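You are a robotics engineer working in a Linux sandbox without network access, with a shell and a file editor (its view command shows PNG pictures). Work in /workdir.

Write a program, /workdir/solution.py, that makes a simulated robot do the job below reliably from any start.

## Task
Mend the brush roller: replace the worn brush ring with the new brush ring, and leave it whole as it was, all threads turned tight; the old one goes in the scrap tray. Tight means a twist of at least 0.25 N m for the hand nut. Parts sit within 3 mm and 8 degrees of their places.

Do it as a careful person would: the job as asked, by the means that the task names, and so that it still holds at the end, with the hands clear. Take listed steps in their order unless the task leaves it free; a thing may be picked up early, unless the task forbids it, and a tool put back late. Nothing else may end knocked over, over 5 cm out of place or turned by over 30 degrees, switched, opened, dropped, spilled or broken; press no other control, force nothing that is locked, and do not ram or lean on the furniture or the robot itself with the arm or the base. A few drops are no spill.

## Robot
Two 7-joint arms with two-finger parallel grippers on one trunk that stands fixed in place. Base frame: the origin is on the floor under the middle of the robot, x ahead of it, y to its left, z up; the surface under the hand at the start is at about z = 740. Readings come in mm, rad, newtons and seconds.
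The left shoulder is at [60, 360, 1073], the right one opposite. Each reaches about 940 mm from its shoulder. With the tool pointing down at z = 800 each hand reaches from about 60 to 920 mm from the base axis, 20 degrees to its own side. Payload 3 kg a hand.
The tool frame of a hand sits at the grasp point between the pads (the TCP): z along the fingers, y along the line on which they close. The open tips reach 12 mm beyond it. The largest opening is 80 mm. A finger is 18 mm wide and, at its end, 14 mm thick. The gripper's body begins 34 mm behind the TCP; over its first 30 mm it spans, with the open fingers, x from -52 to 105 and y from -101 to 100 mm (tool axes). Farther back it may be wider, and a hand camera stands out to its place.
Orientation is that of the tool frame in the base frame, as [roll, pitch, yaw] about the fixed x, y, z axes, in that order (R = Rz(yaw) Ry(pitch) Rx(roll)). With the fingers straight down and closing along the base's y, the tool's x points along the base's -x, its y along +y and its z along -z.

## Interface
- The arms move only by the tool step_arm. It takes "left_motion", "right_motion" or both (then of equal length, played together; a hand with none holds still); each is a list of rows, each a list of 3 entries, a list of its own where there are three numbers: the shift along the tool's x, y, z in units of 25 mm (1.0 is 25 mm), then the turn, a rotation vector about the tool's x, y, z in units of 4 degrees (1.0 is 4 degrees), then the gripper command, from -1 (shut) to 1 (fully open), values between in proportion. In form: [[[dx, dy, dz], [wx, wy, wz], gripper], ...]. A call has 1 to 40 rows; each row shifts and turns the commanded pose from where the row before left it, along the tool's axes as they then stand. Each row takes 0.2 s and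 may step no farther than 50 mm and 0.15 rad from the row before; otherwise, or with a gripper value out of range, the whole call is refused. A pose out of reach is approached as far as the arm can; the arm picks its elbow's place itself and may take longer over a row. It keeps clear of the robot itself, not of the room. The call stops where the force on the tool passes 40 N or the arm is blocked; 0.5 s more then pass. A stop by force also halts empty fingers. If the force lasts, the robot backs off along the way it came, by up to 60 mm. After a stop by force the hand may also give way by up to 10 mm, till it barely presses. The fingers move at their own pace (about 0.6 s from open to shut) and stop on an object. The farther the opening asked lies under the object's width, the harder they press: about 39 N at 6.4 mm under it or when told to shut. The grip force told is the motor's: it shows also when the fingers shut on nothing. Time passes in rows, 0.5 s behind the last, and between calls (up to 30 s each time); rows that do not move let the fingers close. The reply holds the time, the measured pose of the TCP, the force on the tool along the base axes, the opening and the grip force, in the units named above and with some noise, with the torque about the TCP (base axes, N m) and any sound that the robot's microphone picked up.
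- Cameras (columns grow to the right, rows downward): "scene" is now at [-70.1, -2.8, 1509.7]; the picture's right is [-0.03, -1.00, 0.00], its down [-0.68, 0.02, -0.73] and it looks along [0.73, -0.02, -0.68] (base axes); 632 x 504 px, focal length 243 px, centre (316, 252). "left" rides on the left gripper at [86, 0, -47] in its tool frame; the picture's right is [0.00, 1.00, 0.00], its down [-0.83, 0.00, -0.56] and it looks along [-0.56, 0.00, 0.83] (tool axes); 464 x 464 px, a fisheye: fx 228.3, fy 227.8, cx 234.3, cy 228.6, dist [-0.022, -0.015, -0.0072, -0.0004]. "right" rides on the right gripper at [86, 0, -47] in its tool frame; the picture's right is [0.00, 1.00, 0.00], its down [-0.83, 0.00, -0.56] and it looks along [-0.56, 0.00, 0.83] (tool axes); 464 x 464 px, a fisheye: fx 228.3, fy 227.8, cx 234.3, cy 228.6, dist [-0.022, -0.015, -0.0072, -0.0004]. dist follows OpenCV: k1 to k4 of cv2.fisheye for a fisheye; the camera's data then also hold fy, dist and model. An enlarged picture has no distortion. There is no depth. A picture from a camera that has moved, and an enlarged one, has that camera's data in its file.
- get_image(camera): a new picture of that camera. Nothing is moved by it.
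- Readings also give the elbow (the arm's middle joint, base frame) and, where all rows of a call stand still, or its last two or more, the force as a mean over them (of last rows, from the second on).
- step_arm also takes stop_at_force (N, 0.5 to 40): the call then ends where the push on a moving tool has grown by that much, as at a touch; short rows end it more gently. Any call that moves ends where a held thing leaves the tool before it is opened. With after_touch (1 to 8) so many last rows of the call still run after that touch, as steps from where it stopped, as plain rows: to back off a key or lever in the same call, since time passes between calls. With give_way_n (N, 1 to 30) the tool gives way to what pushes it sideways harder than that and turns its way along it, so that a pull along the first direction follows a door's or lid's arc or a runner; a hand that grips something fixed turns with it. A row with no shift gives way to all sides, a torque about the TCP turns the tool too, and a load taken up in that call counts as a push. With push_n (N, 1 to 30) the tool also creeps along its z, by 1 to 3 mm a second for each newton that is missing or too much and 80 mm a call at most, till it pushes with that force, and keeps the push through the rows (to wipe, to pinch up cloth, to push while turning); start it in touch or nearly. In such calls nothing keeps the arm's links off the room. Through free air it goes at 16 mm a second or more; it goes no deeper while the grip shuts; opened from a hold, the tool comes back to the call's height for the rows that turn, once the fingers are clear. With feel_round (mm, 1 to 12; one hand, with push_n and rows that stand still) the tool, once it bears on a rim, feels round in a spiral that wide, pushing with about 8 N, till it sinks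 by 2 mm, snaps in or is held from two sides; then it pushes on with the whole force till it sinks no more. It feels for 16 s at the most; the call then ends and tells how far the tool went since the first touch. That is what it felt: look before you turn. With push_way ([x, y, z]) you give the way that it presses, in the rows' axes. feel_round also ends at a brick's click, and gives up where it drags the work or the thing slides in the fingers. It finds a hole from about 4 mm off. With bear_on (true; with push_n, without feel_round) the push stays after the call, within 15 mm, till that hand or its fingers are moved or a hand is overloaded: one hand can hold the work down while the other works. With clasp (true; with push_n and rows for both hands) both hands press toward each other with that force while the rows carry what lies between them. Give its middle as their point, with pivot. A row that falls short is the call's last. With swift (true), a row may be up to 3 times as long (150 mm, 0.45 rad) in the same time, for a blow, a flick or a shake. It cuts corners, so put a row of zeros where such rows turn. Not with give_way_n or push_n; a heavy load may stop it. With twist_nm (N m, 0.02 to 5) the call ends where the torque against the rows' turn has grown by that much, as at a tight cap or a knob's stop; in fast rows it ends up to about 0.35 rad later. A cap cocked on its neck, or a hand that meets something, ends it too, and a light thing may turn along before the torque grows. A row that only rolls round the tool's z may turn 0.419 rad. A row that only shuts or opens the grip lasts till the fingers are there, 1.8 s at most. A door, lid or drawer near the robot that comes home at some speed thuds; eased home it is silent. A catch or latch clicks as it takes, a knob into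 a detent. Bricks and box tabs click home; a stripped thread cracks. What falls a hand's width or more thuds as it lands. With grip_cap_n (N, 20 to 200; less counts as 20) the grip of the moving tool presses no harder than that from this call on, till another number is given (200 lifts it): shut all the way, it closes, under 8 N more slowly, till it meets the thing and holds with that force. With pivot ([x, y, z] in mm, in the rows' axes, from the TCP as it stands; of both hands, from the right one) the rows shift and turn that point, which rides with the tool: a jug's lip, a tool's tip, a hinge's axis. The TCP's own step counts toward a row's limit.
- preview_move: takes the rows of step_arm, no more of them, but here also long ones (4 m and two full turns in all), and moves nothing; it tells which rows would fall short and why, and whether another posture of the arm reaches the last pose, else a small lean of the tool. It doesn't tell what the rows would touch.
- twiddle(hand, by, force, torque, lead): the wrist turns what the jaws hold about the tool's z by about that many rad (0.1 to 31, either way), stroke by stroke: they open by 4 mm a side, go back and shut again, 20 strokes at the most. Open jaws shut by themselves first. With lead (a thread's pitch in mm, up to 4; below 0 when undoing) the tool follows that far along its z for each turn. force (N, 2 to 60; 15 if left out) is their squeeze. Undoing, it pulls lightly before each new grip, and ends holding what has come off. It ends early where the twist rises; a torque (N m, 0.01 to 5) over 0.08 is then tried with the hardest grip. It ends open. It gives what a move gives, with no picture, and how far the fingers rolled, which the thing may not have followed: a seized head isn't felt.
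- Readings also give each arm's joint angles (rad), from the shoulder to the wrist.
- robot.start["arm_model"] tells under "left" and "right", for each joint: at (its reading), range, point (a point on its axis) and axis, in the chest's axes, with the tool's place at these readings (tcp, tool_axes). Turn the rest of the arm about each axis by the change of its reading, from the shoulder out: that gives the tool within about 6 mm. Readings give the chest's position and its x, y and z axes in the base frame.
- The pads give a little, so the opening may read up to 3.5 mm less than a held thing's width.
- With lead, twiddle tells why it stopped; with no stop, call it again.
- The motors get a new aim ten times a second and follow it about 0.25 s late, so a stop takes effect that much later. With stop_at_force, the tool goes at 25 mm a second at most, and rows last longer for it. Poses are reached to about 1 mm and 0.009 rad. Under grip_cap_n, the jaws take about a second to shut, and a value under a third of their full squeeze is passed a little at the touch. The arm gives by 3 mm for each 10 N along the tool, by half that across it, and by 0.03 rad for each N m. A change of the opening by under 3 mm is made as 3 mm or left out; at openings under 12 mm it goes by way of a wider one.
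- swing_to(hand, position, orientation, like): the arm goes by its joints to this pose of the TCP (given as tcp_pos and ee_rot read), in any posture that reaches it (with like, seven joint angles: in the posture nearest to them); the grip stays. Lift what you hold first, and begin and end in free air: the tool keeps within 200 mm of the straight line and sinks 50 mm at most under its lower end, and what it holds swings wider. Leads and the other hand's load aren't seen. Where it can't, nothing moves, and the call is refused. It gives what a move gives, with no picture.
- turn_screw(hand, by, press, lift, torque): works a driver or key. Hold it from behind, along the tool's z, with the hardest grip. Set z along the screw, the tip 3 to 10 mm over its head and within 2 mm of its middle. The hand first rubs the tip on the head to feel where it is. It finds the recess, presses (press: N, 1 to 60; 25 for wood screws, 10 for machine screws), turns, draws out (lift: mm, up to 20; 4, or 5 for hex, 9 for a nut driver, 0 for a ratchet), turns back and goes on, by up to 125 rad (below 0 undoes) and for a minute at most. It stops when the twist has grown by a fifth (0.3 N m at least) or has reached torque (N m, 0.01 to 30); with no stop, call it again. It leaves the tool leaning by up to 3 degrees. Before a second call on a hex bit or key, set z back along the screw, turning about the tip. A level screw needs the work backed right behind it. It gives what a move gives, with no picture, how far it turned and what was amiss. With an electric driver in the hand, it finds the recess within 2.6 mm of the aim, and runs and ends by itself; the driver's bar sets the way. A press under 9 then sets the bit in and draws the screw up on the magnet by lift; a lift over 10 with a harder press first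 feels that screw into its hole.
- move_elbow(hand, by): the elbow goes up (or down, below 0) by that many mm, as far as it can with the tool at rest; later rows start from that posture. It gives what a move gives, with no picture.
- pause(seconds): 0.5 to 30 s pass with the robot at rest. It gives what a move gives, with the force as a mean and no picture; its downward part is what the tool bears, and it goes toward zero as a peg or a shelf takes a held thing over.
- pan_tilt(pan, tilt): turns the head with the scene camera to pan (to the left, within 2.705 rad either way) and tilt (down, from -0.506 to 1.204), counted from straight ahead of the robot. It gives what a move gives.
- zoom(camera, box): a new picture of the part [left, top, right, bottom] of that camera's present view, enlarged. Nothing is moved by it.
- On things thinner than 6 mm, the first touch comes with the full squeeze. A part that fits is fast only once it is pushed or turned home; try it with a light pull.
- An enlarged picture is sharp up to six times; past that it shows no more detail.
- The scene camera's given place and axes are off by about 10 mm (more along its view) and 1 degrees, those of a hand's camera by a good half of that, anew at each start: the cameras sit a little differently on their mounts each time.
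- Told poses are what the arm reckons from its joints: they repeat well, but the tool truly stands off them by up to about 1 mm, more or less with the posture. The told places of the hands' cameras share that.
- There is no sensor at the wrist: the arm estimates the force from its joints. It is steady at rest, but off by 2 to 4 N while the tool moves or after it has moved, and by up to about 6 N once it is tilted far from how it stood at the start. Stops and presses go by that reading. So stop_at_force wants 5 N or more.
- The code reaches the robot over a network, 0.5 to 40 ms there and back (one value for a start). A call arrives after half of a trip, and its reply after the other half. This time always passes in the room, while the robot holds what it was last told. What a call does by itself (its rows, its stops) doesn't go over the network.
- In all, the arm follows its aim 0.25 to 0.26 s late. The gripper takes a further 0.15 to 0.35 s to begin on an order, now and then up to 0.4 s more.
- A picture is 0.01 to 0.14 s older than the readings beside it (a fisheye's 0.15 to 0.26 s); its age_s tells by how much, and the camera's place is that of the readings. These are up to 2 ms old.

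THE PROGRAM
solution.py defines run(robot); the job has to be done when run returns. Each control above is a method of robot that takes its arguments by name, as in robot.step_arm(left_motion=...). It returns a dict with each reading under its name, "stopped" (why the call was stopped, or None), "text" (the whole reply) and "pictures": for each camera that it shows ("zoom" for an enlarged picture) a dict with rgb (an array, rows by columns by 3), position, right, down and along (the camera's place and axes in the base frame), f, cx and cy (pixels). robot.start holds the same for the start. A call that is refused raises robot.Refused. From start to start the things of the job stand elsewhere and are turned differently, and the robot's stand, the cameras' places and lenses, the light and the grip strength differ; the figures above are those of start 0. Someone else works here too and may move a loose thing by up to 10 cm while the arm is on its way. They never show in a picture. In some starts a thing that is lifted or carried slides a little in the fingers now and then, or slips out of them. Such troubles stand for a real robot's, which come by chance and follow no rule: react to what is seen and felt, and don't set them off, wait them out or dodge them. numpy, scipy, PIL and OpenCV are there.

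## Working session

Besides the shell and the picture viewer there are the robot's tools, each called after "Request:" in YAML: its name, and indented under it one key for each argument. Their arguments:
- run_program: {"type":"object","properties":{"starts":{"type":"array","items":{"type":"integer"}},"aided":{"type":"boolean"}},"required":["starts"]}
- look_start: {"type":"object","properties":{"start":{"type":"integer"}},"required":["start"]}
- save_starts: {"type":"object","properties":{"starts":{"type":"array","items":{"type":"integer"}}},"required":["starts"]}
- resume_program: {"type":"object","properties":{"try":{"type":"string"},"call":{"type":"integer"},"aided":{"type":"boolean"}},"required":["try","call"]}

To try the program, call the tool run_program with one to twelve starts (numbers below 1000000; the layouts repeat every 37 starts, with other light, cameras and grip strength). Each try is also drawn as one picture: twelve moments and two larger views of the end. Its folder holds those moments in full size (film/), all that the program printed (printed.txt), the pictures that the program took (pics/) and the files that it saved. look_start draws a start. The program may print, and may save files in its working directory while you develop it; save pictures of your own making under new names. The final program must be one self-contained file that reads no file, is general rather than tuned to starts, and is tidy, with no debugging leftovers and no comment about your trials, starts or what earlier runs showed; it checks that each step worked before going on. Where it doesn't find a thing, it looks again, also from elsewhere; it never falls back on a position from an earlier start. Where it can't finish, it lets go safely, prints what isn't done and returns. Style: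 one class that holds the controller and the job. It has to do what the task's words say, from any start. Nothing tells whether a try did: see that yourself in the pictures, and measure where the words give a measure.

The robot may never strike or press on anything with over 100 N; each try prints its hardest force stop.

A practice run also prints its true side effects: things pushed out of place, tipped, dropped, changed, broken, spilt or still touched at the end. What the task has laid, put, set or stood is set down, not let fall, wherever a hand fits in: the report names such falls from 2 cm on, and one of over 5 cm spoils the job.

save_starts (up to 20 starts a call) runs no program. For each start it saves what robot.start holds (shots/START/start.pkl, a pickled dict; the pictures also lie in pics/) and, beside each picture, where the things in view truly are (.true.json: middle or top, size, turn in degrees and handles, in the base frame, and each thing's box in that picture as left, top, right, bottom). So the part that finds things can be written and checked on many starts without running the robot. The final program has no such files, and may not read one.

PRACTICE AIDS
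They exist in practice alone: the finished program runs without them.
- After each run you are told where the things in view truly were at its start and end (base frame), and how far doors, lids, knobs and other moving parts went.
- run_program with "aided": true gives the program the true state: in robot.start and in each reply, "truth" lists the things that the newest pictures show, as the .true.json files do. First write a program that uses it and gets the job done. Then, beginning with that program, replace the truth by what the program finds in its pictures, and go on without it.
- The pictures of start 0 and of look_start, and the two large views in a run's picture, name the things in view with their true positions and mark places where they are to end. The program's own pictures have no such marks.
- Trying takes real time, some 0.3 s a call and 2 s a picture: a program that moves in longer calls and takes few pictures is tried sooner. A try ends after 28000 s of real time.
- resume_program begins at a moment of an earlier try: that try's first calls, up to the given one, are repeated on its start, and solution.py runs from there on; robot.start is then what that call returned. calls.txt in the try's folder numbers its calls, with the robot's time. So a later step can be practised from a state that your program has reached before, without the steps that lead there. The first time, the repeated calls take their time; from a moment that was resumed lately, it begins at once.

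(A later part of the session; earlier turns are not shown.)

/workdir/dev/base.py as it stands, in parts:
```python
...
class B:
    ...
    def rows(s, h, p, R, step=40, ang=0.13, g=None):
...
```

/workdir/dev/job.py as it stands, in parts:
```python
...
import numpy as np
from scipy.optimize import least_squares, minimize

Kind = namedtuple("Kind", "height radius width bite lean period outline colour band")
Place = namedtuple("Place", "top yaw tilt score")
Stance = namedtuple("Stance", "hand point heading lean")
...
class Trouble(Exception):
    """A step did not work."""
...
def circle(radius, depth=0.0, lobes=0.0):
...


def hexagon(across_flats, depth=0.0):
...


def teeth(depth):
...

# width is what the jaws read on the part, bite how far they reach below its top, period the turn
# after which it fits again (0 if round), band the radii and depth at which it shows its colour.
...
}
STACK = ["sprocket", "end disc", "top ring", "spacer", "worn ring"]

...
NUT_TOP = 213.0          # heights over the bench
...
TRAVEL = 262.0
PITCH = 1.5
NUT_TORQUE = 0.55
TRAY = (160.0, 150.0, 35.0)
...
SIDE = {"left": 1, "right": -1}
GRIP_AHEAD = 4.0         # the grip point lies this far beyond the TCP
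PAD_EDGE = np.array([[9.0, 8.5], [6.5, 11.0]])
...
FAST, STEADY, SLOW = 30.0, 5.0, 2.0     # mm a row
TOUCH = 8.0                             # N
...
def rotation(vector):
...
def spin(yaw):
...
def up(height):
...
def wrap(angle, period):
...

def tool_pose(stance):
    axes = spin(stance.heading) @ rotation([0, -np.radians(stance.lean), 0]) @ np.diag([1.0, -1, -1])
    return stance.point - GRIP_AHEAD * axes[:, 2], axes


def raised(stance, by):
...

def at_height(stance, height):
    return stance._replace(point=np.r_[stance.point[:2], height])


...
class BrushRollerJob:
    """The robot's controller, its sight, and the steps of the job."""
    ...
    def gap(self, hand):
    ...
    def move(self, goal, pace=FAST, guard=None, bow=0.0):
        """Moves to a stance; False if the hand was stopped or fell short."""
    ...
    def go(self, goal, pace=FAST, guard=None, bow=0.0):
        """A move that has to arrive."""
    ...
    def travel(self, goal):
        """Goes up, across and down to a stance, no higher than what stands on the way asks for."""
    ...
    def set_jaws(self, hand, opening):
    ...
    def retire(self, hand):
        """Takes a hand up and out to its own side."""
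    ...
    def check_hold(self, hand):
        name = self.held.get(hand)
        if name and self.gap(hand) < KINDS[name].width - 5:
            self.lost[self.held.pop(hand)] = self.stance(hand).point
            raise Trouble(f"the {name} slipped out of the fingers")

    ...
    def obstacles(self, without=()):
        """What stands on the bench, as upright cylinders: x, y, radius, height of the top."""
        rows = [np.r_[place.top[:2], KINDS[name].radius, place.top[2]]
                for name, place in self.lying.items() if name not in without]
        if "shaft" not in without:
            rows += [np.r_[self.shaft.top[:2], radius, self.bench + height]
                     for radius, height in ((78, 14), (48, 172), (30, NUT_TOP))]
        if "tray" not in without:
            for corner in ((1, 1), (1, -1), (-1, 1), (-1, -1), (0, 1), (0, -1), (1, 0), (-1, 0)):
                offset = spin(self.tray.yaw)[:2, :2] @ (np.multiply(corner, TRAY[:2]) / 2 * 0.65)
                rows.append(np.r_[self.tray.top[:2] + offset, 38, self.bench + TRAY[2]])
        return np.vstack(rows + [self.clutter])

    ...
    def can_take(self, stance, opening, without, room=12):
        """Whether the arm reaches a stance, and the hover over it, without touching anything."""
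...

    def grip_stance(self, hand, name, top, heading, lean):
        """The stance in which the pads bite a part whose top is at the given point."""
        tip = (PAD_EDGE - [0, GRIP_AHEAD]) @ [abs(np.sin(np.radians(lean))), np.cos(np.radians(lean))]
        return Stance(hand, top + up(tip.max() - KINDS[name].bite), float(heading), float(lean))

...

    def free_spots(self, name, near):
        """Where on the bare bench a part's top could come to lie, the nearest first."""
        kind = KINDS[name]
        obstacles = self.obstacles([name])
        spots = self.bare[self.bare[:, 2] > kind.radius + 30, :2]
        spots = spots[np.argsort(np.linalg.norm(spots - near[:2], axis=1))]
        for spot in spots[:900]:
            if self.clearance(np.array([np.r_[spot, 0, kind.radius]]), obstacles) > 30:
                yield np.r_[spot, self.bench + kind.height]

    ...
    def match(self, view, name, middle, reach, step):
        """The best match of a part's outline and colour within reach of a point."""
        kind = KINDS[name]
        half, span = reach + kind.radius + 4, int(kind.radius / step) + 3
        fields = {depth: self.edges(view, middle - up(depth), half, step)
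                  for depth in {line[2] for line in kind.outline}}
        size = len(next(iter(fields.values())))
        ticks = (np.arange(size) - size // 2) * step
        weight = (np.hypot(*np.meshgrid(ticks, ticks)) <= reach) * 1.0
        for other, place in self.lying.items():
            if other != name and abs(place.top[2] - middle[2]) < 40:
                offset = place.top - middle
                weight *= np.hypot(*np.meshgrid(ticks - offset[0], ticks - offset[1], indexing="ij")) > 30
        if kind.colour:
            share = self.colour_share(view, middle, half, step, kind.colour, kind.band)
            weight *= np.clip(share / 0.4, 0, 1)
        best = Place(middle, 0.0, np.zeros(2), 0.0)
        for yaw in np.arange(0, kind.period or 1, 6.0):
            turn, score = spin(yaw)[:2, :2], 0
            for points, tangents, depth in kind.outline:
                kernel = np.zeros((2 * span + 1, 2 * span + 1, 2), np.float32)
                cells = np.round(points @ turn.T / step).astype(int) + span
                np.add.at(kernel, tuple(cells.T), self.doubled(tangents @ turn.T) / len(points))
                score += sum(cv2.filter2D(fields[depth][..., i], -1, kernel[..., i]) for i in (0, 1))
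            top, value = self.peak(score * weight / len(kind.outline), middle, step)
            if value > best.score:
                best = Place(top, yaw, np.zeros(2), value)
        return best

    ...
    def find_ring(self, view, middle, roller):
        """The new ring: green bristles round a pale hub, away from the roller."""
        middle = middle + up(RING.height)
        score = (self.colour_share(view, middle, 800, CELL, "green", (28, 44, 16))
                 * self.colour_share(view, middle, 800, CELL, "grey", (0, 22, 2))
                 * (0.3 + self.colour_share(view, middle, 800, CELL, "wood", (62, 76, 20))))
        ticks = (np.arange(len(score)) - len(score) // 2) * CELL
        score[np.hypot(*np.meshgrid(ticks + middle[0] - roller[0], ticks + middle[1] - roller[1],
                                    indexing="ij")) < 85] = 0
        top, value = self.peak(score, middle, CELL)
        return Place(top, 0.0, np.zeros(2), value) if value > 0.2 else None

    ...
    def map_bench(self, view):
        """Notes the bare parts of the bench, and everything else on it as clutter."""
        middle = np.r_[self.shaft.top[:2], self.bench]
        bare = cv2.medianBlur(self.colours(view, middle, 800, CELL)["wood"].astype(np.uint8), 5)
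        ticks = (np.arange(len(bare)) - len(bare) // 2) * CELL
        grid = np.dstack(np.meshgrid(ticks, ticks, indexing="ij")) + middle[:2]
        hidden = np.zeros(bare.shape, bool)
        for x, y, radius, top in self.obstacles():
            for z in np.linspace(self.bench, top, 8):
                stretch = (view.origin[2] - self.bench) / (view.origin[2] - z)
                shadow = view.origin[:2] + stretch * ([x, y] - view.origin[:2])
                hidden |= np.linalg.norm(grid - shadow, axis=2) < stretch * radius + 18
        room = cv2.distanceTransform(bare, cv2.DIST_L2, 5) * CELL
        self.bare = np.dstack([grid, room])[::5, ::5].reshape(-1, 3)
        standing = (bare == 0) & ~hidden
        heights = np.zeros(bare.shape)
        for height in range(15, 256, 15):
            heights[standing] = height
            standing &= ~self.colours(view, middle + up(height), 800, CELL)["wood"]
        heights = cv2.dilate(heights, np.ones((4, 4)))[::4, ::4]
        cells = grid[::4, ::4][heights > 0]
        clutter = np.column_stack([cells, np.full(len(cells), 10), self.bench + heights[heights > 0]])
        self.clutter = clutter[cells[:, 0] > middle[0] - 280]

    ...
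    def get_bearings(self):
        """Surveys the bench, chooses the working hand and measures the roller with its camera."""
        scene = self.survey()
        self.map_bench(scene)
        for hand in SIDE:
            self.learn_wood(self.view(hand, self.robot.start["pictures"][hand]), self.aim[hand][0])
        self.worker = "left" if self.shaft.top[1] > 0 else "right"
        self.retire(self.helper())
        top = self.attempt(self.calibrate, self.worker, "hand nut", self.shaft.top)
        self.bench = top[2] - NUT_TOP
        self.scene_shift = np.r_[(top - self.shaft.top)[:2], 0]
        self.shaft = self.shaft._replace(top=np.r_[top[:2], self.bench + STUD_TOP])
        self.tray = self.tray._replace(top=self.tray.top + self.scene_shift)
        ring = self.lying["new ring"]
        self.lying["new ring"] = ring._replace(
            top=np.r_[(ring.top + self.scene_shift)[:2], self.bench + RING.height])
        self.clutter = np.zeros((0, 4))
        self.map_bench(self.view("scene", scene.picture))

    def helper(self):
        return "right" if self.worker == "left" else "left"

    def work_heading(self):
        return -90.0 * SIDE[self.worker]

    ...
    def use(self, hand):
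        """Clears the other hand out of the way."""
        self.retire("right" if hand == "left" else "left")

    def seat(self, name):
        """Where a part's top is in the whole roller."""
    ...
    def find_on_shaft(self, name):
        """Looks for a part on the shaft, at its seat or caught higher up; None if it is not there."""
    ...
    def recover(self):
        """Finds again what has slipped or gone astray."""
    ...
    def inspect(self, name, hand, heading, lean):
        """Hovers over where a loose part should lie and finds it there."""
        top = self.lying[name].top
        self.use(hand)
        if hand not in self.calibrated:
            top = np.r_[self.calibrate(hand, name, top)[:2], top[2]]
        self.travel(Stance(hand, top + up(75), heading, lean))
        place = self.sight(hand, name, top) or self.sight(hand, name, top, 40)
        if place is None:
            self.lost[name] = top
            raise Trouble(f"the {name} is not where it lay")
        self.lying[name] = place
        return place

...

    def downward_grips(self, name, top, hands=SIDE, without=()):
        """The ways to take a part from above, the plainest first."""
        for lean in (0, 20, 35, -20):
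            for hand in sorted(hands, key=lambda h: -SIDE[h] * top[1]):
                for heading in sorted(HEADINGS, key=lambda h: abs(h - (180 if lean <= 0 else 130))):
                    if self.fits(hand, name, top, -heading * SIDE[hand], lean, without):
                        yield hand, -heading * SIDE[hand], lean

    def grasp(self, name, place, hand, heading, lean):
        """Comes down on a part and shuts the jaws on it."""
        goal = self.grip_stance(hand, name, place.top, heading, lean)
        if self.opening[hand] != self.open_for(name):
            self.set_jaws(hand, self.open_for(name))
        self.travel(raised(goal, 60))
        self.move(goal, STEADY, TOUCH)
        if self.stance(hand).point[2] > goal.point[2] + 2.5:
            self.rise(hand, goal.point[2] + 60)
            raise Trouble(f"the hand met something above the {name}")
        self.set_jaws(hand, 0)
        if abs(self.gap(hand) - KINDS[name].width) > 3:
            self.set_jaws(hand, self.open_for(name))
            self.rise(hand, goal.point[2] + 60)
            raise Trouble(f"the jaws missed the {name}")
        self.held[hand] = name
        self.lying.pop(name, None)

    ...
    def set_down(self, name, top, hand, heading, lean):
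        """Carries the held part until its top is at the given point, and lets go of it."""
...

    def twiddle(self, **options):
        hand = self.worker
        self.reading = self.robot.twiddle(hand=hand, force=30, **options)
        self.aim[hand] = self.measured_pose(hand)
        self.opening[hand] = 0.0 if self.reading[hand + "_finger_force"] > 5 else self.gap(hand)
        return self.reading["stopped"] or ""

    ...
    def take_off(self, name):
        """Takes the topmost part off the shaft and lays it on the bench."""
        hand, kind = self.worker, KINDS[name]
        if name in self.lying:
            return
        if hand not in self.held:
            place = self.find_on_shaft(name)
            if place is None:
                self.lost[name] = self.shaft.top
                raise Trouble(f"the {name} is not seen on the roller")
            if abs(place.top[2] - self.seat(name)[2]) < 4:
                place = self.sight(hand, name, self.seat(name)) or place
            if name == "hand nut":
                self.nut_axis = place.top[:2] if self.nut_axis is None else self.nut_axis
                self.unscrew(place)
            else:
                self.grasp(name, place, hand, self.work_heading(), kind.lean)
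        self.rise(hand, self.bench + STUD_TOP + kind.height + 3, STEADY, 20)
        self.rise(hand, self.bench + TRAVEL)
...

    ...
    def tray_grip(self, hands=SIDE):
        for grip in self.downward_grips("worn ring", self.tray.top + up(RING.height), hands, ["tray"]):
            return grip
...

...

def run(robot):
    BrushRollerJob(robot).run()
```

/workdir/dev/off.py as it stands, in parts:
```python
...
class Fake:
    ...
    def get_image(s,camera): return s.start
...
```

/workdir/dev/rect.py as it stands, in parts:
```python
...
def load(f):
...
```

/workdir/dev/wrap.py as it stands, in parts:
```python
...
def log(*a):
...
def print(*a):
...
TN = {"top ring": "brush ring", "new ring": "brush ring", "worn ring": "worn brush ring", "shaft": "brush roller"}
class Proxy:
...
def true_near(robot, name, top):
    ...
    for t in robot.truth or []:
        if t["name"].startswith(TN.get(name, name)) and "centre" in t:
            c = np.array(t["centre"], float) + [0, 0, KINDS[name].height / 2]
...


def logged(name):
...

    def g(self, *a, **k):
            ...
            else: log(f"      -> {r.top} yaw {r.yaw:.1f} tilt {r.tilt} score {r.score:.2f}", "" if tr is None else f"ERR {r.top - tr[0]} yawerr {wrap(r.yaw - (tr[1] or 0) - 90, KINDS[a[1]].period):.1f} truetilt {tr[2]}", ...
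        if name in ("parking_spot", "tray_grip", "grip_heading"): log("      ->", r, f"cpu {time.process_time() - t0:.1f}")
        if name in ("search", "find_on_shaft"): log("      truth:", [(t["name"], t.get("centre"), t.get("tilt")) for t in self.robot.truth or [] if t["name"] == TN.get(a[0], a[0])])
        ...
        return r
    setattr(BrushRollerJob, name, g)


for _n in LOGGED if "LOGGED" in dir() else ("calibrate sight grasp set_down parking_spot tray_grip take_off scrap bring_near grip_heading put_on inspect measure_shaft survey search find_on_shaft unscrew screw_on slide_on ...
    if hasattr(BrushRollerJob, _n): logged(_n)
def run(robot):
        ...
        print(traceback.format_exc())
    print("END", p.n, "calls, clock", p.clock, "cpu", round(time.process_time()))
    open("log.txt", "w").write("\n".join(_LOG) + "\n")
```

```bash
cd /workdir && python3 --version && cp dev/job.py dev/job_v2.py && cat > dev/ed.py <<'EOF'
class Ed:
    def __init__(s,f='dev/job.py'): s.f=f; s.s=open(f).read()
    def rep(s,a,b):
        assert s.s.count(a)>=1,a
        s.s=s.s.replace(a,b)
    def cut(s,a,b,new):
        i=s.s.index(a); k=s.s.index(b,i)
        s.s=s.s[:i]+new+s.s[k:]
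    def save(s): open(s.f,'w').write(s.s)
EOF
python3 - <<'EOF'
import sys; sys.path.insert(0,'dev')
from ed import Ed
e=Ed()
e.rep('import least_squares, minimize','import differential_evolution, least_squares, minimize')
e.rep('"height radius width bite lean period outline colour band")','"height radius width bite offset lean period outline colour band solid")')
e.cut('# width is what the jaws read','STACK = [','''def brush_ring(colour, lean):
    solid = [(21, 0, 10, "grey"), (27.5, 10, 11, "grey"), (46, 11, 31, colour), (27.5, 31, 32, "grey")]
    return Kind(32, 47, 41.2, 8.5, 0, lean, 60, [hexagon(20), circle(21), circle(27.5, 10)],
                colour, (32, 42, 11), solid)


# width is what the jaws read on a part, bite how far they reach below its top and offset how far
# from its axis. period is the turn after which it fits again (0 if round), band the radii and depth
# at which it shows its colour, solid its shape as cylinders (radius, from and to depth, colour).
KINDS = {
    "hand nut": Kind(23, 22, 39.5, 13, 0, 0, 60,
                     [circle(5.35, 0, 0.08), circle(17.1, 0, 0.085), circle(19.95, 2, 0.085)],
                     "red", (8, 15, 0), [(20, 0, 14, "red"), (12, 14, 19, "red"), (13, 19, 23, "yellow")]),
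    "sprocket": Kind(20, 29, 37.4, 9.5, 0, 50, 60, [hexagon(20), circle(19), teeth(14)],
                     "grey", (13, 17, 0), [(19, 0, 14, "grey"), (26.5, 14, 20, "grey")]),
    "end disc": Kind(16, 42, 37.6, 9, 0, 50, 0, [circle(11.6), circle(19), circle(42, 12)],
                     "grey", (24, 38, 12), [(19, 0, 12, "grey"), (42, 12, 16, "grey")]),
    "spacer": Kind(12, 25, 49, 8.5, 0, 50, 0, [circle(11.6, 1), circle(12.8), circle(25)],
                   "orange", (15, 23, 0), [(25, 0, 12, "orange")]),
    "top ring": brush_ring("green", 55),
    "worn ring": brush_ring("brown", 62),
    "new ring": brush_ring("green", 62),
    "shaft": Kind(0, 12, 0, 0, 0, 55, 60, [circle(4.1), hexagon(12.8, 20), hexagon(19.2, 26)],
                  None, None, None),
}
# The same parts lying on their heads. Those wider than the jaws are then taken across a chord.
UPTURNED = "upturned "
KINDS.update({UPTURNED + name: KINDS[name]._replace(lean=0, **underside) for name, underside in {
    "hand nut": dict(width=25.5, bite=8, colour="yellow", band=(7, 12, 0),
                     outline=[circle(6.2), circle(13), circle(19.95, 11, 0.085)]),
    "sprocket": dict(width=56, bite=8, band=(13, 22, 0), outline=[hexagon(20), teeth(0)]),
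    "end disc": dict(width=76, bite=8, offset=26, band=(16, 38, 0), outline=[circle(11.6), circle(42)]),
    **{ring: dict(width=76, bite=16, offset=36.5, band=(32, 42, 1), outline=[hexagon(20), circle(27.5)])
       for ring in ("top ring", "worn ring", "new ring")}}.items()})
''')
e.rep("RING.height","RING_HEIGHT")
e.rep("PITCH = 1.5\n","RING_HEIGHT = 32.0\nPITCH = 1.5\n")
e.rep('''def tool_pose(stance):
    axes = spin(stance.heading) @ rotation([0, -np.radians(stance.lean), 0]) @ np.diag([1.0, -1, -1])
''','''def tool_axes(heading, lean):
    return spin(heading) @ rotation([0, -np.radians(lean), 0]) @ np.diag([1.0, -1.0, -1.0])


def tool_pose(stance):
    axes = tool_axes(stance.heading, stance.lean)
''')
e.rep('''def at_height(''','''def drawn_back(stance, by):
    return stance._replace(point=stance.point - by * tool_axes(stance.heading, stance.lean)[:, 2])


def at_height(''')
e.rep('''            self.lost[self.held.pop(hand)] = self.stance(hand).point
''','''            self.lost[self.held.pop(hand).removeprefix(UPTURNED)] = self.stance(hand).point
''')
e.cut('''        if "tray" not in without:''','        return np.vstack(rows + [self.clutter])','''        for along in np.linspace(-1, 1, 9):
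            for wall in ((along, 1), (along, -1), (1, along), (-1, along)):
                offset = spin(self.tray.yaw)[:2, :2] @ np.multiply(wall, TRAY[:2]) / 2
                rows.append(np.r_[self.tray.top[:2] + offset, 8, self.bench + TRAY[2]])
''')
e.rep('''        if "shaft" not in without:
            rows += [np.r_[self.shaft.top[:2], radius, self.bench + height]
                     for radius, height in ((78, 14), (48, 172), (30, NUT_TOP))]
''','''        rows += [np.r_[self.shaft.top[:2], radius, self.bench + height]
                 for radius, height in ((78, 14), (48, 172), (30, NUT_TOP))]
''')
e.cut('    def grip_stance(self','    def free_spots','''    def grip_stance(self, hand, name, top, heading, lean, tilt=0.0):
        """The stance in which the pads bite a part; tilt is the lean of the part's own axis."""
        kind, slant, axes = KINDS[name], np.radians(lean - tilt), tool_axes(heading, tilt)
        tip = ((PAD_EDGE - [0, GRIP_AHEAD]) @ [abs(np.sin(slant)), np.cos(slant)]).max()
        return Stance(hand, top + axes @ [kind.offset, 0, kind.bite - tip], float(heading), float(lean))

    def open_for(self, name):
        return min(KINDS[name].width + 22, 80)

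    def fits(self, hand, name, top, heading, lean, tilt=0.0, room=12):
        stance = self.grip_stance(hand, name, top, heading, lean, tilt)
        return self.can_take(stance, self.open_for(name), [name], room)

''')
e.rep('''    def downward_grips(self, name, top, hands=SIDE, without=()):''','''    def downward_grips(self, name, top, hands=SIDE):''')
e.rep("lean, without):\n                        yield","lean):\n                        yield")
e.rep(''', hands, ["tray"]):''',''', hands):''')
e.rep('''    def grasp(self, name, place, hand, heading, lean):
        """Comes down on a part and shuts the jaws on it."""
        goal = self.grip_stance(hand, name, place.top, heading, lean)''','''    def grasp(self, name, place, hand, heading, lean, tilt=0.0):
        """Comes down on a part and shuts the jaws on it."""
        goal = self.grip_stance(hand, name, place.top, heading, lean, tilt)''')
e.rep("abs(self.gap(hand) - KINDS[name].width) > 3:","abs(self.gap(hand) - KINDS[name].width) > 4:")
e.rep("            self.lost[name] = top\n            raise Trouble(f\"the {name} is not where","            self.lost[name.removeprefix(UPTURNED)] = self.lying.pop(name).top\n            raise Trouble(f\"the {name} is not where")
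e.rep('''    def twiddle(self, **options):''','''    def meeting_place(self, giver, given, taker, taken):
        """The stances in which one level hand holds a part by one end and the other takes it."""
        for height in (140, 200, TRAVEL):
            for spot in list(self.free_spots(taken, np.array([450.0, 0.0])))[:60:4]:
                middle = np.r_[spot[:2], self.bench + height]
                stances = [self.grip_stance(hand, name, middle + [0, SIDE[hand] * KINDS[name].height / 2, 0],
                                            -90 * SIDE[hand], 90, 90)
                           for hand, name in ((giver, given), (taker, taken))]
                if all(self.can_take(drawn_back(stance, back), 80, [given])
                       for stance in stances for back in (0, 70)):
                    return stances
        raise Trouble(f"there is no room to turn the {taken} over")

    def turn_over(self, given, taken):
        """Picks a part up with one hand, passes it to the other and lays it down the other way up."""
        grip = next(self.downward_grips(given, self.lying[given].top), None)
        if grip is None:
            raise Trouble(f"the {given} is out of reach")
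        giver, taker = grip[0], other(grip[0])
        place = self.inspect(given, *grip)
        offer, take = self.meeting_place(giver, given, taker, taken)
        offer = self.grip_stance(giver, given, offer.point - self.grip_stance(
            giver, given, np.zeros(3), offer.heading, 90, 90).point, offer.heading, 90 + grip[2], 90)
        self.grasp(given, place, *grip)
        self.set_jaws(taker, self.open_for(taken))
        self.travel(offer)
        self.travel(drawn_back(take, 70))
        self.move(take, STEADY, TOUCH)
        self.set_jaws(taker, 0)
        passed = abs(self.gap(taker) - KINDS[taken].width) < 4
        loser = giver if passed else taker
        self.set_jaws(loser, 80)
        if passed:
            self.held = {taker: taken}
        self.go(drawn_back(self.stance(loser), 90), STEADY)
        self.retire(loser)
        self.lay_aside(other(loser))

    def lay_aside(self, hand, lean=0.0):
        """Sets down what a hand holds on the nearest bare spot in front of the roller."""
        name = self.held[hand]
        heading = -SIDE[hand] * (90.0 if lean > 25 else 180.0)
        for spot in self.free_spots(name, self.shaft.top - [150, 0, 0]):
            if self.fits(hand, name, spot, heading, lean):
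                return self.set_down(name, spot, hand, heading, lean)
        raise Trouble(f"there is no room to lay the {name}")

    def twiddle(self, **options):''')
e.rep('''def tool_axes(''','''def other(hand):
    return "right" if hand == "left" else "left"


def tool_axes(''')
e.cut('    def helper(self):','    def work_heading','')
e.rep("self.helper()","other(self.worker)")
e.rep('''self.retire("right" if hand == "left" else "left")''','self.retire(other(hand))')
e.rep("for other, place in self.lying.items():\n            if other != name","for known, place in self.lying.items():\n            if known != name")
# nut check
e.rep('''        place = self.find_on_shaft(name)
        if place is None or abs(place.top[2] - self.seat(name)[2]) > 4:
            raise Trouble(f"the {name} is not seen in its place")''','''        place = self.find_on_shaft(name)
        if place is None or abs(place.top[2] - self.seat(name)[2]) > 4:
            raise Trouble(f"the {name} is not seen in its place")''')
e.save()
w=Ed('dev/wrap.py')
w.cut('def run(robot):','    print("END"','''RESUME = None
_attempt = BrushRollerJob.attempt


def attempt(self, step, *a, **k):
    state = {x: y for x, y in self.__dict__.items() if x != "robot"}
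    state["lying"] = {n: tuple(p) for n, p in self.lying.items()}
    for x in ("shaft", "tray"): state[x] = tuple(state[x])
    state["reading"] = {x: y for x, y in self.reading.items() if x != "pictures"}
    if step.__name__ != "calibrate":
        log(f"STATE {self.robot.n} {step.__name__} {a}")
        if not _SAVED: pickle.dump(self.robot.start, open("start.pkl", "wb")); _SAVED.append(1)
        pickle.dump(state, open(f"state_{self.robot.n}.pkl", "wb"))
    return _attempt(self, step, *a, **k)


_SAVED = []
BrushRollerJob.attempt = attempt
_seen = {}
_init = Trouble.__init__


def _count(self, text):
    _init(self, text)
    _seen[text] = _seen.get(text, 0) + 1
    if _seen[text] > (1 if "nut is not seen in its place" in text else 3): raise KeyboardInterrupt(text)


Trouble.__init__ = _count


def resumed(p, run, n):
    p.start = pickle.load(open(f"/workdir/runs/{run}/start.pkl", "rb")); p.n = n
    j = BrushRollerJob(p)
    j.__dict__.update(pickle.load(open(f"/workdir/runs/{run}/state_{n}.pkl", "rb")))
    j.lying = {k: Place(*v) for k, v in j.lying.items()}; j.shaft = Place(*j.shaft); j.tray = Place(*j.tray)
    return j


def run(robot):
    p = Proxy(robot)
    try:
        if "experiment" in globals(): experiment(p)
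        else: BrushRollerJob(p).run()
    except BaseException:
        print(traceback.format_exc()[-1200:])
''')
w.rep('TN.get(name, name)','TN.get(name.removeprefix(UPTURNED), name.removeprefix(UPTURNED))')
w.rep('slide_on line_up','slide_on line_up turn_over lay_aside meeting_place stand_up fit_pose')
w.rep('("parking_spot",','("meeting_place", "fit_pose", "parking_spot",')
w.save()
EOF
cat > dev/mk.sh <<'EOF'
#!/bin/sh
cd /workdir && cat dev/job.py dev/wrap.py $1 > solution.py && python3 -c "import solution"
EOF
dev/mk.sh
```

```text
Python 3.13.15
```

Request:
run_program:
  starts: [0]
  aided: true

```text
start 0: the program ran to its end; ended at 439 s after 139 calls; force stops 0; side effects: worn ring is still touched; picture: runs/018_start0/film.png
truly, at the start (base frame, mm): brush ring middle [647.0, 40.0, 790.0], turned -90.0 degrees; brush ring middle [732.0, 191.0, 756.0], turned 142.0 degrees; brush ring middle [647.0, 40.0, 878.0], turned -90.0 degrees; end disc middle [647.0, 40.0, 902.0], turned -90.0 degrees; sprocket middle [647.0, 40.0, 920.0], turned -90.0 degrees; hand nut middle [647.0, 40.0, 941.0], turned -90.0 degrees; worn brush ring middle [647.0, 40.0, 834.0], turned -90.0 degrees; scrap tray top [665.0, -179.0, 744.0], turned -111.0 degrees; soft finger middle [666.0, 508.0, 797.0], turned -90.0 degrees; scrap tray middle [665.0, -179.0, 757.0], turned -111.0 degrees
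truly, at the end (base frame, mm): brush ring middle [647.0, 40.0, 790.0], turned -90.0 degrees; spacer middle [647.0, 40.0, 812.0], turned -90.0 degrees; brush ring middle [732.0, 191.0, 756.0], turned 142.0 degrees; spacer middle [567.0, 180.0, 746.0], turned -90.0 degrees; brush ring middle [388.0, 79.0, 756.0], turned -89.0 degrees; end disc middle [427.0, -40.0, 748.0], turned -90.0 degrees; sprocket middle [507.0, 121.0, 750.0], turned -90.0 degrees; hand nut middle [488.0, 40.0, 751.0], turned -91.0 degrees; worn brush ring middle [647.0, 39.0, 985.0], turned -90.0 degrees; scrap tray top [665.0, -179.0, 744.0], turned -111.0 degrees; scrap tray middle [665.0, -179.0, 757.0], turned -111.0 degrees; leaflet middle [979.0, 86.0, 873.0], turned -89.0 degrees
trying again: no hand reaches the scrap tray
trying again: no hand reaches the scrap tray
trying again: no hand reaches the scrap tray
BrushRollerJob(p).run()
          ~~~~~~~~~~~~~~~~~~~~~^^
  File "solution.py", line 1099, in run
    self.mend()
    ~~~~~~~~~^^
  File "solution.py", line 1091, in mend
    self.attempt(self.take_off, name)
    ~~~~~~~~~~~~^^^^^^^^^^^^^^^^^^^^^
  File "solution.py", line 1196, in attempt
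    return _attempt(self, step, *a, **k)
  File "solution.py", line 794, in attempt
    return step(*arguments)
  File "solution.py", line 1164, in g
    r = f(self, *a, **k)
  File "solution.py", line 959, in take_off
    self.park(name)
    ~~~~~~~~~^^^^^^
  File "solution.py", line 870, in park
    hands = [self.tray_grip()[0]] if name == "worn ring" else ()
             ~~~~~~~~~~~~~~^^
  File "solution.py", line 1164, in g
    r = f(self, *a, **k)
  File "solution.py", line 972, in tray_grip
    raise Trouble("no hand reaches the scrap tray")
          ~~~~~~~^^^^^^^^^^^^^^^^^^^^^^^^^^^^^^^^^^
  File "solution.py", line 1208, in _count
    if _seen[text] > (1 if "nut is not seen in its place" in text else 3): raise KeyboardInterrupt(text)
                                                                           ^^^^^^^^^^^^^^^^^^^^^^^^^^^^^
KeyboardInterrupt: no hand reaches the scrap tray

END 139 calls, clock 438.9 cpu 12
```

```bash
cd /workdir; grep STATE runs/018_start0/log.txt; grep -A1 "sight.*hand nut" runs/018_start0/log.txt | cut -c1-200; grep -A1 calibrate runs/018_start0/log.txt
```

```text
STATE 2 g ('left', 'hand nut', array([656.,  44., 953.]))
STATE 27 g ('hand nut',)
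STATE 47 g ('sprocket',)
STATE 67 g ('end disc',)
STATE 87 g ('top ring',)
STATE 107 g ('spacer',)
STATE 128 g ('worn ring',)
[28 t=51] sight left hand nut [647.5  40.6 952.5] 6 xyzw
      -> [647.3  40.5 952.7] yaw 0.4 tilt [0. 0.] score 0.80 ERR [0.3 0.5 0.2] yawerr 0.4 truetilt 0 cpu 0.1
--
[29 t=51] sight left hand nut [647.5  40.6 952.5]
      -> [647.5  40.5 952.5] yaw 0.0 tilt [0. 0.] score 0.80 ERR [0.5 0.5 0. ] yawerr 0.0 truetilt 0 cpu 0.1
--
[46 t=276] sight left hand nut [487.5  40.6 762.5]
      -> [488.4  40.2 762.5] yaw -0.4 tilt [0. 0.] score 0.86 ERR [0.4 0.2 0. ] yawerr 0.6 truetilt 0 cpu 0.2
[2 t=7] calibrate left hand nut [656.  44. 953.]
      -> [647.5  40.6 952.5] mount [-6.2  4.4  4.6 -0.2 -0.1 -0.1] true (array([647. ,  40. , 952.5]), -90.0, 0)
```

```bash
cd /workdir && python3 - <<'EOF'
import sys; sys.path.insert(0,'dev')
from ed import Ed
e=Ed()
e.rep("        for x, y, radius, top in self.obstacles():","        for x, y, radius, top in [*self.obstacles(), (*self.tray.top[:2], 85, self.bench + TRAY[2])]:")
e.save()
w=Ed('dev/wrap.py')
w.rep('''    setattr(BrushRollerJob, name, g)''','''    g.__name__ = name
    setattr(BrushRollerJob, name, g)''')
w.rep("[-1200:]","[-500:]")
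w.save()
EOF
cat > dev/x1.py <<'EOF'


def experiment(p):
    j = resumed(p, "018_start0", 128)
    j.clutter = j.clutter[np.linalg.norm(j.clutter[:, :2] - j.tray.top[:2], axis=1) > 130]
    for name in ("hand nut", "sprocket", "end disc", "top ring"):
        try:
            j.turn_over(name, UPTURNED + name)
        except Trouble as t:
            print(name, t)
        for h in SIDE: log("gap", h, j.gap(h))
        p.get_image(camera="scene")
        if j.held: break
        j.lost.clear()
EOF
dev/mk.sh dev/x1.py
```

```text
(no output)
```

Request:
resume_program:
  try: "runs/018_start0"
  call: 128
  aided: true

```text
start 0: the program ran to its end; ended at 743 s after 135 calls; force stops 0; side effects: none; picture: runs/019_start0/film.png
truly, at the start (base frame, mm): brush ring middle [647.0, 40.0, 790.0], turned -90.0 degrees; brush ring middle [732.0, 191.0, 756.0], turned 142.0 degrees; brush ring middle [647.0, 40.0, 878.0], turned -90.0 degrees; end disc middle [647.0, 40.0, 902.0], turned -90.0 degrees; sprocket middle [647.0, 40.0, 920.0], turned -90.0 degrees; hand nut middle [647.0, 40.0, 941.0], turned -90.0 degrees; worn brush ring middle [647.0, 40.0, 834.0], turned -90.0 degrees; scrap tray top [665.0, -179.0, 744.0], turned -111.0 degrees; soft finger middle [666.0, 508.0, 797.0], turned -90.0 degrees; scrap tray middle [665.0, -179.0, 757.0], turned -111.0 degrees
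truly, at the end (base frame, mm): brush ring middle [647.0, 40.0, 790.0], turned -90.0 degrees; spacer middle [647.0, 40.0, 812.0], turned -90.0 degrees; brush ring middle [732.0, 191.0, 756.0], turned 142.0 degrees; spacer middle [567.0, 180.0, 746.0], turned -90.0 degrees; brush ring middle [399.0, 81.0, 756.0], turned -75.0 degrees; end disc middle [364.0, -40.0, 748.0], turned -91.0 degrees; sprocket middle [488.0, 142.0, 750.0], turned 90.0 degrees; hand nut middle [486.0, 40.0, 751.0], turned 106.0 degrees; worn brush ring middle [647.0, 40.0, 834.0], turned -90.0 degrees; scrap tray top [665.0, -179.0, 744.0], turned -111.0 degrees; scrap tray middle [665.0, -179.0, 757.0], turned -111.0 degrees
end disc the jaws missed the end disc
END 263 calls, clock 743.0 cpu 6
```

```bash
cd /workdir; cut -c1-330 runs/019_start0/log.txt
```

```text
[128 t=0] turn_over hand nut upturned hand nut
[128 t=0] inspect hand nut left -165 0
[131 t=427] sight left hand nut [488.4  40.2 762.5]
      -> [488.4  40.4 762.5] yaw -0.6 tilt [0. 0.] score 0.83 ERR [0.4 0.4 0. ] yawerr 0.4 truetilt 0 cpu 0.2
[132 t=427] meeting_place left hand nut right upturned hand nut
      -> [Stance(hand='left', point=array([ 427.5, -133.9,  879.5]), heading=-90.0, lean=90.0), Stance(hand='right', point=array([ 427.5, -149.9,  879.5]), heading=90.0, lean=90.0)] cpu 0.2
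[132 t=427] grasp hand nut left -165 0
      gap [39.0, 80.0]
[149 t=477] lay_aside right
[149 t=477] set_down upturned hand nut [487.5  40.6 762.5] right 180.0 0.0
   [154 t=492] step_arm stopped: stopped in row 7 (right hand): the force on the tool changed by as much as was asked; the commanded pose now lies on the row's line, as far along as the tool got
[156 t=495] inspect upturned hand nut right 180.0 0.0
[156 t=495] calibrate right upturned hand nut [487.5  40.6 762.5]
      -> [485.9  38.8 764. ] mount [-6.7 -2.6  1.8  0.1 -0.4 -0.6] true (array([486. ,  40. , 762.5]), 106.0, 180)
[186 t=559] sight right upturned hand nut [485.9  38.8 762.5]
      -> [487.1  38.8 762.5] yaw 15.9 tilt [0. 0.] score 0.52 ERR [ 1.1 -1.2  0. ] yawerr -0.1 truetilt 180 cpu 0.2
gap left 79.5
gap right 47.0
[188 t=559] turn_over sprocket upturned sprocket
[188 t=559] inspect sprocket left -180 0
[192 t=574] sight left sprocket [507.1 121.5 759.5]
      -> [507.2 121.6 759.5] yaw -0.2 tilt [0. 0.] score 0.79 ERR [ 0.2  0.6 -0.5] yawerr -0.2 truetilt 0 cpu 0.2
[193 t=574] meeting_place left sprocket right upturned sprocket
      -> [Stance(hand='left', point=array([ 467.5, -131.9,  879.5]), heading=-90.0, lean=90.0), Stance(hand='right', point=array([ 467.5, -148.4,  879.5]), heading=90.0, lean=90.0)] cpu 0.2
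[193 t=574] grasp sprocket left -180 0
      gap [37.0, 47.0]
[210 t=623] lay_aside right
[210 t=623] set_down upturned sprocket [487.5 140.6 759.5] right 180.0 0.0
   [215 t=639] step_arm stopped: stopped in row 8 (right hand): the force on the tool changed by as much as was asked; the commanded pose now lies on the row's line, as far along as the tool got
[217 t=642] inspect upturned sprocket right 180.0 0.0
[218 t=643] sight right upturned sprocket [487.5 140.6 759.5]
      -> [488.4 140.8 759.5] yaw -0.2 tilt [0. 0.] score 0.88 ERR [ 0.4 -1.2 -0.5] yawerr -0.2 truetilt 180 cpu 0.1
gap left 79.5
gap right 78.0
[220 t=643] turn_over end disc upturned end disc
[220 t=643] inspect end disc right 180 0
[222 t=647] sight right end disc [427.8 -39.6 755.5]
      -> [427.2 -41.3 755.5] yaw 0.0 tilt [0. 0.] score 0.93 ERR [ 0.2 -1.3 -0.5] yawerr 0.0 truetilt 0 cpu 0.1
[223 t=647] meeting_place right end disc left upturned end disc
      -> [Stance(hand='right', point=array([ 467.5, -165.4,  879.5]), heading=90.0, lean=90.0), Stance(hand='left', point=array([ 467.5, -152.4,  905.5]), heading=-90.0, lean=90.0)] cpu 0.2
[223 t=647] grasp end disc right 180 0
      grasp TROUBLE the jaws missed the end disc
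      turn_over TROUBLE the jaws missed the end disc
PRINT end disc the jaws missed the end disc
gap left 79.5
gap right 59.5
[231 t=659] turn_over top ring upturned top ring
[231 t=659] inspect top ring left -180 0
[235 t=673] sight left top ring [388.5  79.9 771.5]
      -> [388.7  80.3 771.5] yaw 0.7 tilt [0. 0.] score 0.76 ERR [ 0.7  1.3 -0.5] yawerr -0.3 truetilt 0 cpu 0.3
[236 t=673] meeting_place left top ring right upturned top ring
      -> [Stance(hand='left', point=array([ 467.5, -144.9,  879.5]), heading=-90.0, lean=90.0), Stance(hand='right', point=array([ 467.5, -166.4,  916. ]), heading=90.0, lean=90.0)] cpu 0.2
[236 t=673] grasp top ring left -180 0
      gap [41.2, 59.5]
[253 t=723] lay_aside left
[253 t=723] set_down top ring [387.5  80.6 771.5] left -180.0 0.0
   [258 t=739] step_arm stopped: stopped in row 8 (left hand): the force on the tool changed by as much as was asked; the commanded pose now lies on the row's line, as far along as the tool got
[260 t=742] inspect top ring left -180.0 0.0
[261 t=743] sight left top ring [387.5  80.6 771.5]
      -> [399.6  81.5 771.5] yaw 15.2 tilt [0. 0.] score 0.75 ERR [ 0.6  0.5 -0.5] yawerr 0.2 truetilt 0 cpu 0.3
gap left 63.0
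gap right 80.0
PRINT END 263 calls, clock 743.0 cpu 6
```

View /workdir/runs/019_start0/film.png

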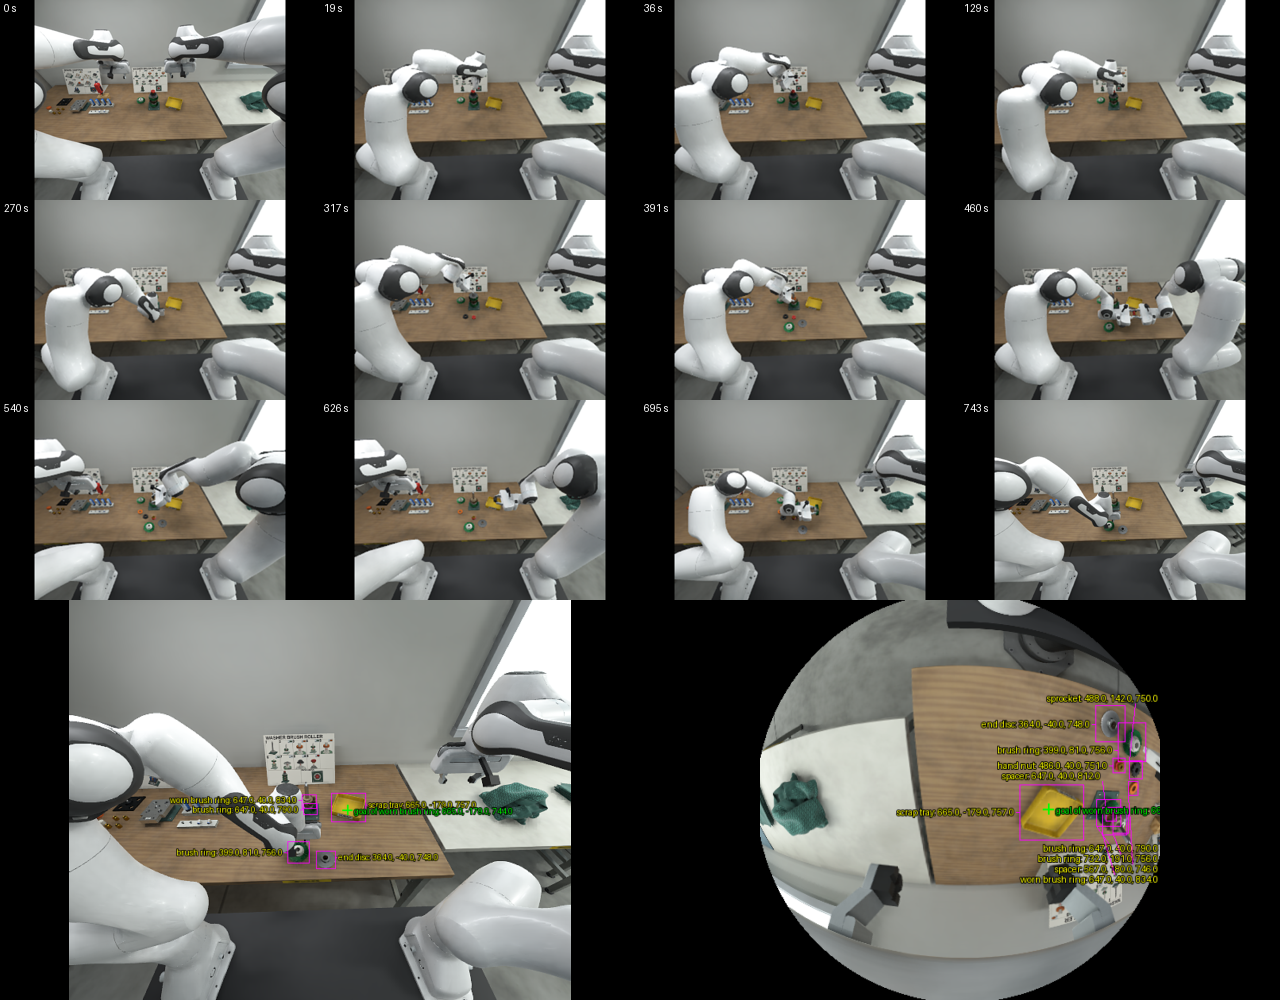

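```bash
cd /workdir && sed -n 222,262p runs/019_start0/calls.txt | tr '\n' ';'; ls runs/019_start0/pics | grep png | tr '\n' ' '
```

```text
222 647.0 s step_arm;223 647.0 s zoom;224 648.9 s step_arm;225 649.9 s step_arm;226 650.8 s step_arm;227 654.1 s step_arm;228 655.6 s step_arm;229 657.4 s step_arm;230 659.1 s step_arm;231 659.1 s get_image;232 661.7 s step_arm;233 667.0 s step_arm;234 670.9 s step_arm;235 673.3 s step_arm;236 673.3 s zoom;237 675.3 s step_arm;238 676.3 s step_arm;239 677.2 s step_arm;240 680.5 s step_arm;241 682.1 s step_arm;242 683.6 s step_arm;243 686.3 s step_arm;244 692.6 s step_arm;245 694.8 s step_arm;246 701.1 s step_arm;247 702.8 s step_arm;248 706.6 s step_arm;249 708.7 s step_arm;250 710.6 s step_arm;251 715.1 s step_arm;252 716.9 s step_arm;253 723.2 s step_arm;254 725.4 s step_arm;255 731.7 s step_arm;256 734.2 s step_arm;257 736.8 s step_arm;258 738.8 s step_arm;259 740.3 s step_arm;260 742.1 s step_arm;261 743.0 s step_arm;262 743.0 s zoom;149_zoom.png 153_zoom.png 184_right.png 185_zoom.png 190_zoom.png 194_zoom.png 197_zoom.png 201_zoom.png 206_zoom.png 209_zoom.png 213_zoom.png 214_scene.png 219_zoom.png 247_zoom.png 248_scene.png 251_zoom.png 259_scene.png 264_zoom.png 292_zoom.png 293_scene.png 
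```

```bash
cd /workdir && cat > dev/x2.py <<'EOF'


def experiment(p):
    j = resumed(p, "018_start0", 128)
    j.clutter = j.clutter[np.linalg.norm(j.clutter[:, :2] - j.tray.top[:2], axis=1) > 130]
    h = "left"
    def tr(name): return [(t["centre"], t["yaw"], t["tilt"]) for t in p.truth if t["name"] == TN.get(name, name) and t["centre"][0] < 560]
    for name, off, depth in (("top ring", 0, 24), ("top ring", 36.5, 26), ("top ring", 35, 26), ("end disc", 26, 15), ("end disc", 24, 15)):
        try:
            pl = j.inspect(name, h, -180., 0.)
        except Trouble as t:
            j.recover(); pl = j.inspect(name, h, -180., 0.)
        j.set_jaws(h, 80)
        g = Stance(h, pl.top + [-off, 0, 7 - depth], -180., 0.)
        j.go(raised(g, 40)); ok = j.move(g, SLOW, 8)
        log("TRY", name, off, "ok", ok, j.stance(h).point - g.point, j.reading["left_ft_force"])
        p.get_image(camera=h); log(tr(name))
        if ok:
            j.set_jaws(h, 0); p.get_image(camera=h); log("  gap", j.gap(h), j.reading["left_finger_force"], tr(name))
            j.move(raised(g, 30), STEADY); p.get_image(camera=h); log("  lifted gap", j.gap(h), tr(name))
            j.move(g, STEADY, 8); j.set_jaws(h, 80)
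        j.move(raised(g, 70)); p.get_image(camera=h); log("  after", tr(name))
EOF
dev/mk.sh dev/x2.py
```

```text
(no output)
```

Request:
resume_program:
  try: "runs/018_start0"
  call: 128
  aided: true

```text
start 0: the program ran to its end; ended at 517 s after 74 calls; force stops 0; side effects: none; picture: runs/020_start0/film.png
truly, at the start (base frame, mm): brush ring middle [647.0, 40.0, 790.0], turned -90.0 degrees; brush ring middle [732.0, 191.0, 756.0], turned 142.0 degrees; brush ring middle [647.0, 40.0, 878.0], turned -90.0 degrees; end disc middle [647.0, 40.0, 902.0], turned -90.0 degrees; sprocket middle [647.0, 40.0, 920.0], turned -90.0 degrees; hand nut middle [647.0, 40.0, 941.0], turned -90.0 degrees; worn brush ring middle [647.0, 40.0, 834.0], turned -90.0 degrees; scrap tray top [665.0, -179.0, 744.0], turned -111.0 degrees; soft finger middle [666.0, 508.0, 797.0], turned -90.0 degrees; scrap tray middle [665.0, -179.0, 757.0], turned -111.0 degrees
truly, at the end (base frame, mm): brush ring middle [647.0, 40.0, 790.0], turned -90.0 degrees; spacer middle [647.0, 40.0, 812.0], turned -90.0 degrees; brush ring middle [732.0, 191.0, 756.0], turned 142.0 degrees; spacer middle [567.0, 180.0, 746.0], turned -90.0 degrees; brush ring middle [438.0, 77.0, 756.0], turned -111.0 degrees; end disc middle [470.0, -37.0, 748.0], turned -118.0 degrees; sprocket middle [507.0, 121.0, 750.0], turned -90.0 degrees; hand nut middle [492.0, 37.0, 751.0], turned -91.0 degrees; worn brush ring middle [647.0, 40.0, 834.0], turned -90.0 degrees; scrap tray top [665.0, -179.0, 744.0], turned -111.0 degrees; scrap tray middle [665.0, -179.0, 757.0], turned -111.0 degrees
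END 202 calls, clock 517.4 cpu 2
```

```bash
cd /workdir; cut -c1-230 runs/020_start0/log.txt | grep -v "sight\|inspect"; ls runs/020_start0/pics | grep png | tr '\n' ' '
```

```text
      -> [388.7  80.5 771.5] yaw 0.1 tilt [0. 0.] score 0.76 ERR [ 0.7  1.5 -0.5] yawerr -0.9 truetilt 0 cpu 0.3
   [135 t=434] step_arm stopped: stopped in row 16 (left hand): the force on the tool changed by as much as was asked; the commanded pose now lies on the row's line, as far along as the tool got
TRY top ring 0 ok False [ 0.2 -0.7 14.5] [-0.3, 2.3, 0.9]
[([388.0, 79.0, 756.0], -89.0, 0)]
  after [([388.0, 79.0, 756.0], -89.0, 0)]
      -> [388.2  80.2 771.5] yaw 0.5 tilt [0. 0.] score 0.75 ERR [ 0.2  1.2 -0.5] yawerr -0.5 truetilt 0 cpu 0.3
TRY top ring 36.5 ok True [0. 0. 0.] [3.1, 1.7, -1.6]
[([388.0, 79.0, 756.0], -89.0, 0)]
  gap 0.0 30.5 [([407.0, 81.0, 756.0], -102.0, 0)]
  lifted gap 0.0 [([407.0, 81.0, 756.0], -102.0, 0)]
  after [([407.0, 81.0, 756.0], -102.0, 0)]
      -> None; true (array([407.,  81., 772.]), -102.0, 0)
      -> [407.8  81.1 771.5] yaw -12.2 tilt [0. 0.] score 0.75 ERR [ 0.8  0.1 -0.5] yawerr -0.2 truetilt 0 cpu 0.4
TRY top ring 35 ok True [0. 0. 0.] [1.2, 1.7, -0.8]
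[([407.0, 81.0, 756.0], -102.0, 0)]
  gap 0.0 30.0 [([438.0, 77.0, 756.0], -111.0, 0)]
  lifted gap 0.0 [([438.0, 77.0, 756.0], -111.0, 0)]
  after [([438.0, 77.0, 756.0], -111.0, 0)]
      -> [427.9 -39.5 755.5] yaw 0.0 tilt [0. 0.] score 0.88 ERR [ 0.9  0.5 -0.5] yawerr 0.0 truetilt 0 cpu 0.1
TRY end disc 26 ok True [0. 0. 0.] [0.5, 1.8, -1.5]
[([427.0, -40.0, 748.0], -90.0, 0)]
  gap 74.0 37.9 [([427.0, -40.0, 748.0], -90.0, 0)]
  lifted gap 72.2 [([431.0, -40.0, 767.0], -90.0, 29)]
   SLIP at [401.8, -39.4, 756.1] [400.2, -450.1, 1144.1] 32.2 80.0
   [182 t=494] step_arm stopped: stopped in row 7 (left hand): the held thing left the tool; the commanded pose is now the measured one
  after [([442.0, -38.0, 748.0], -105.0, 0)]
      -> None; true (array([442., -38., 756.]), -105.0, 0)
      -> [442.2 -37.2 755.5] yaw 0.0 tilt [0. 0.] score 0.91 ERR [ 0.2  0.8 -0.5] yawerr 0.0 truetilt 0 cpu 0.2
TRY end disc 24 ok True [0. 0. 0.] [1.9, 1.6, -0.2]
[([442.0, -38.0, 748.0], -105.0, 0)]
  gap 0.0 30.1 [([469.0, -37.0, 748.0], -118.0, 0)]
  lifted gap 0.0 [([469.0, -37.0, 748.0], -118.0, 0)]
   [199 t=514] step_arm stopped: stopped in row 8 (left hand): the force on the tool changed by as much as was asked; the commanded pose now lies on the row's line, as far along as the tool got
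  after [([470.0, -37.0, 748.0], -118.0, 0)]
PRINT END 202 calls, clock 517.4 cpu 2
150_zoom.png 154_zoom.png 158_left.png 160_left.png 163_zoom.png 168_left.png 170_left.png 172_left.png 176_left.png 179_zoom.png 180_zoom.png 181_zoom.png 186_left.png 188_left.png 190_left.png 194_left.png 197_zoom.png 201_left.png 203_left.png 206_left.png 210_left.png 213_zoom.png 214_zoom.png 215_zoom.png 219_left.png 221_left.png 223_left.png 227_left.png 
```

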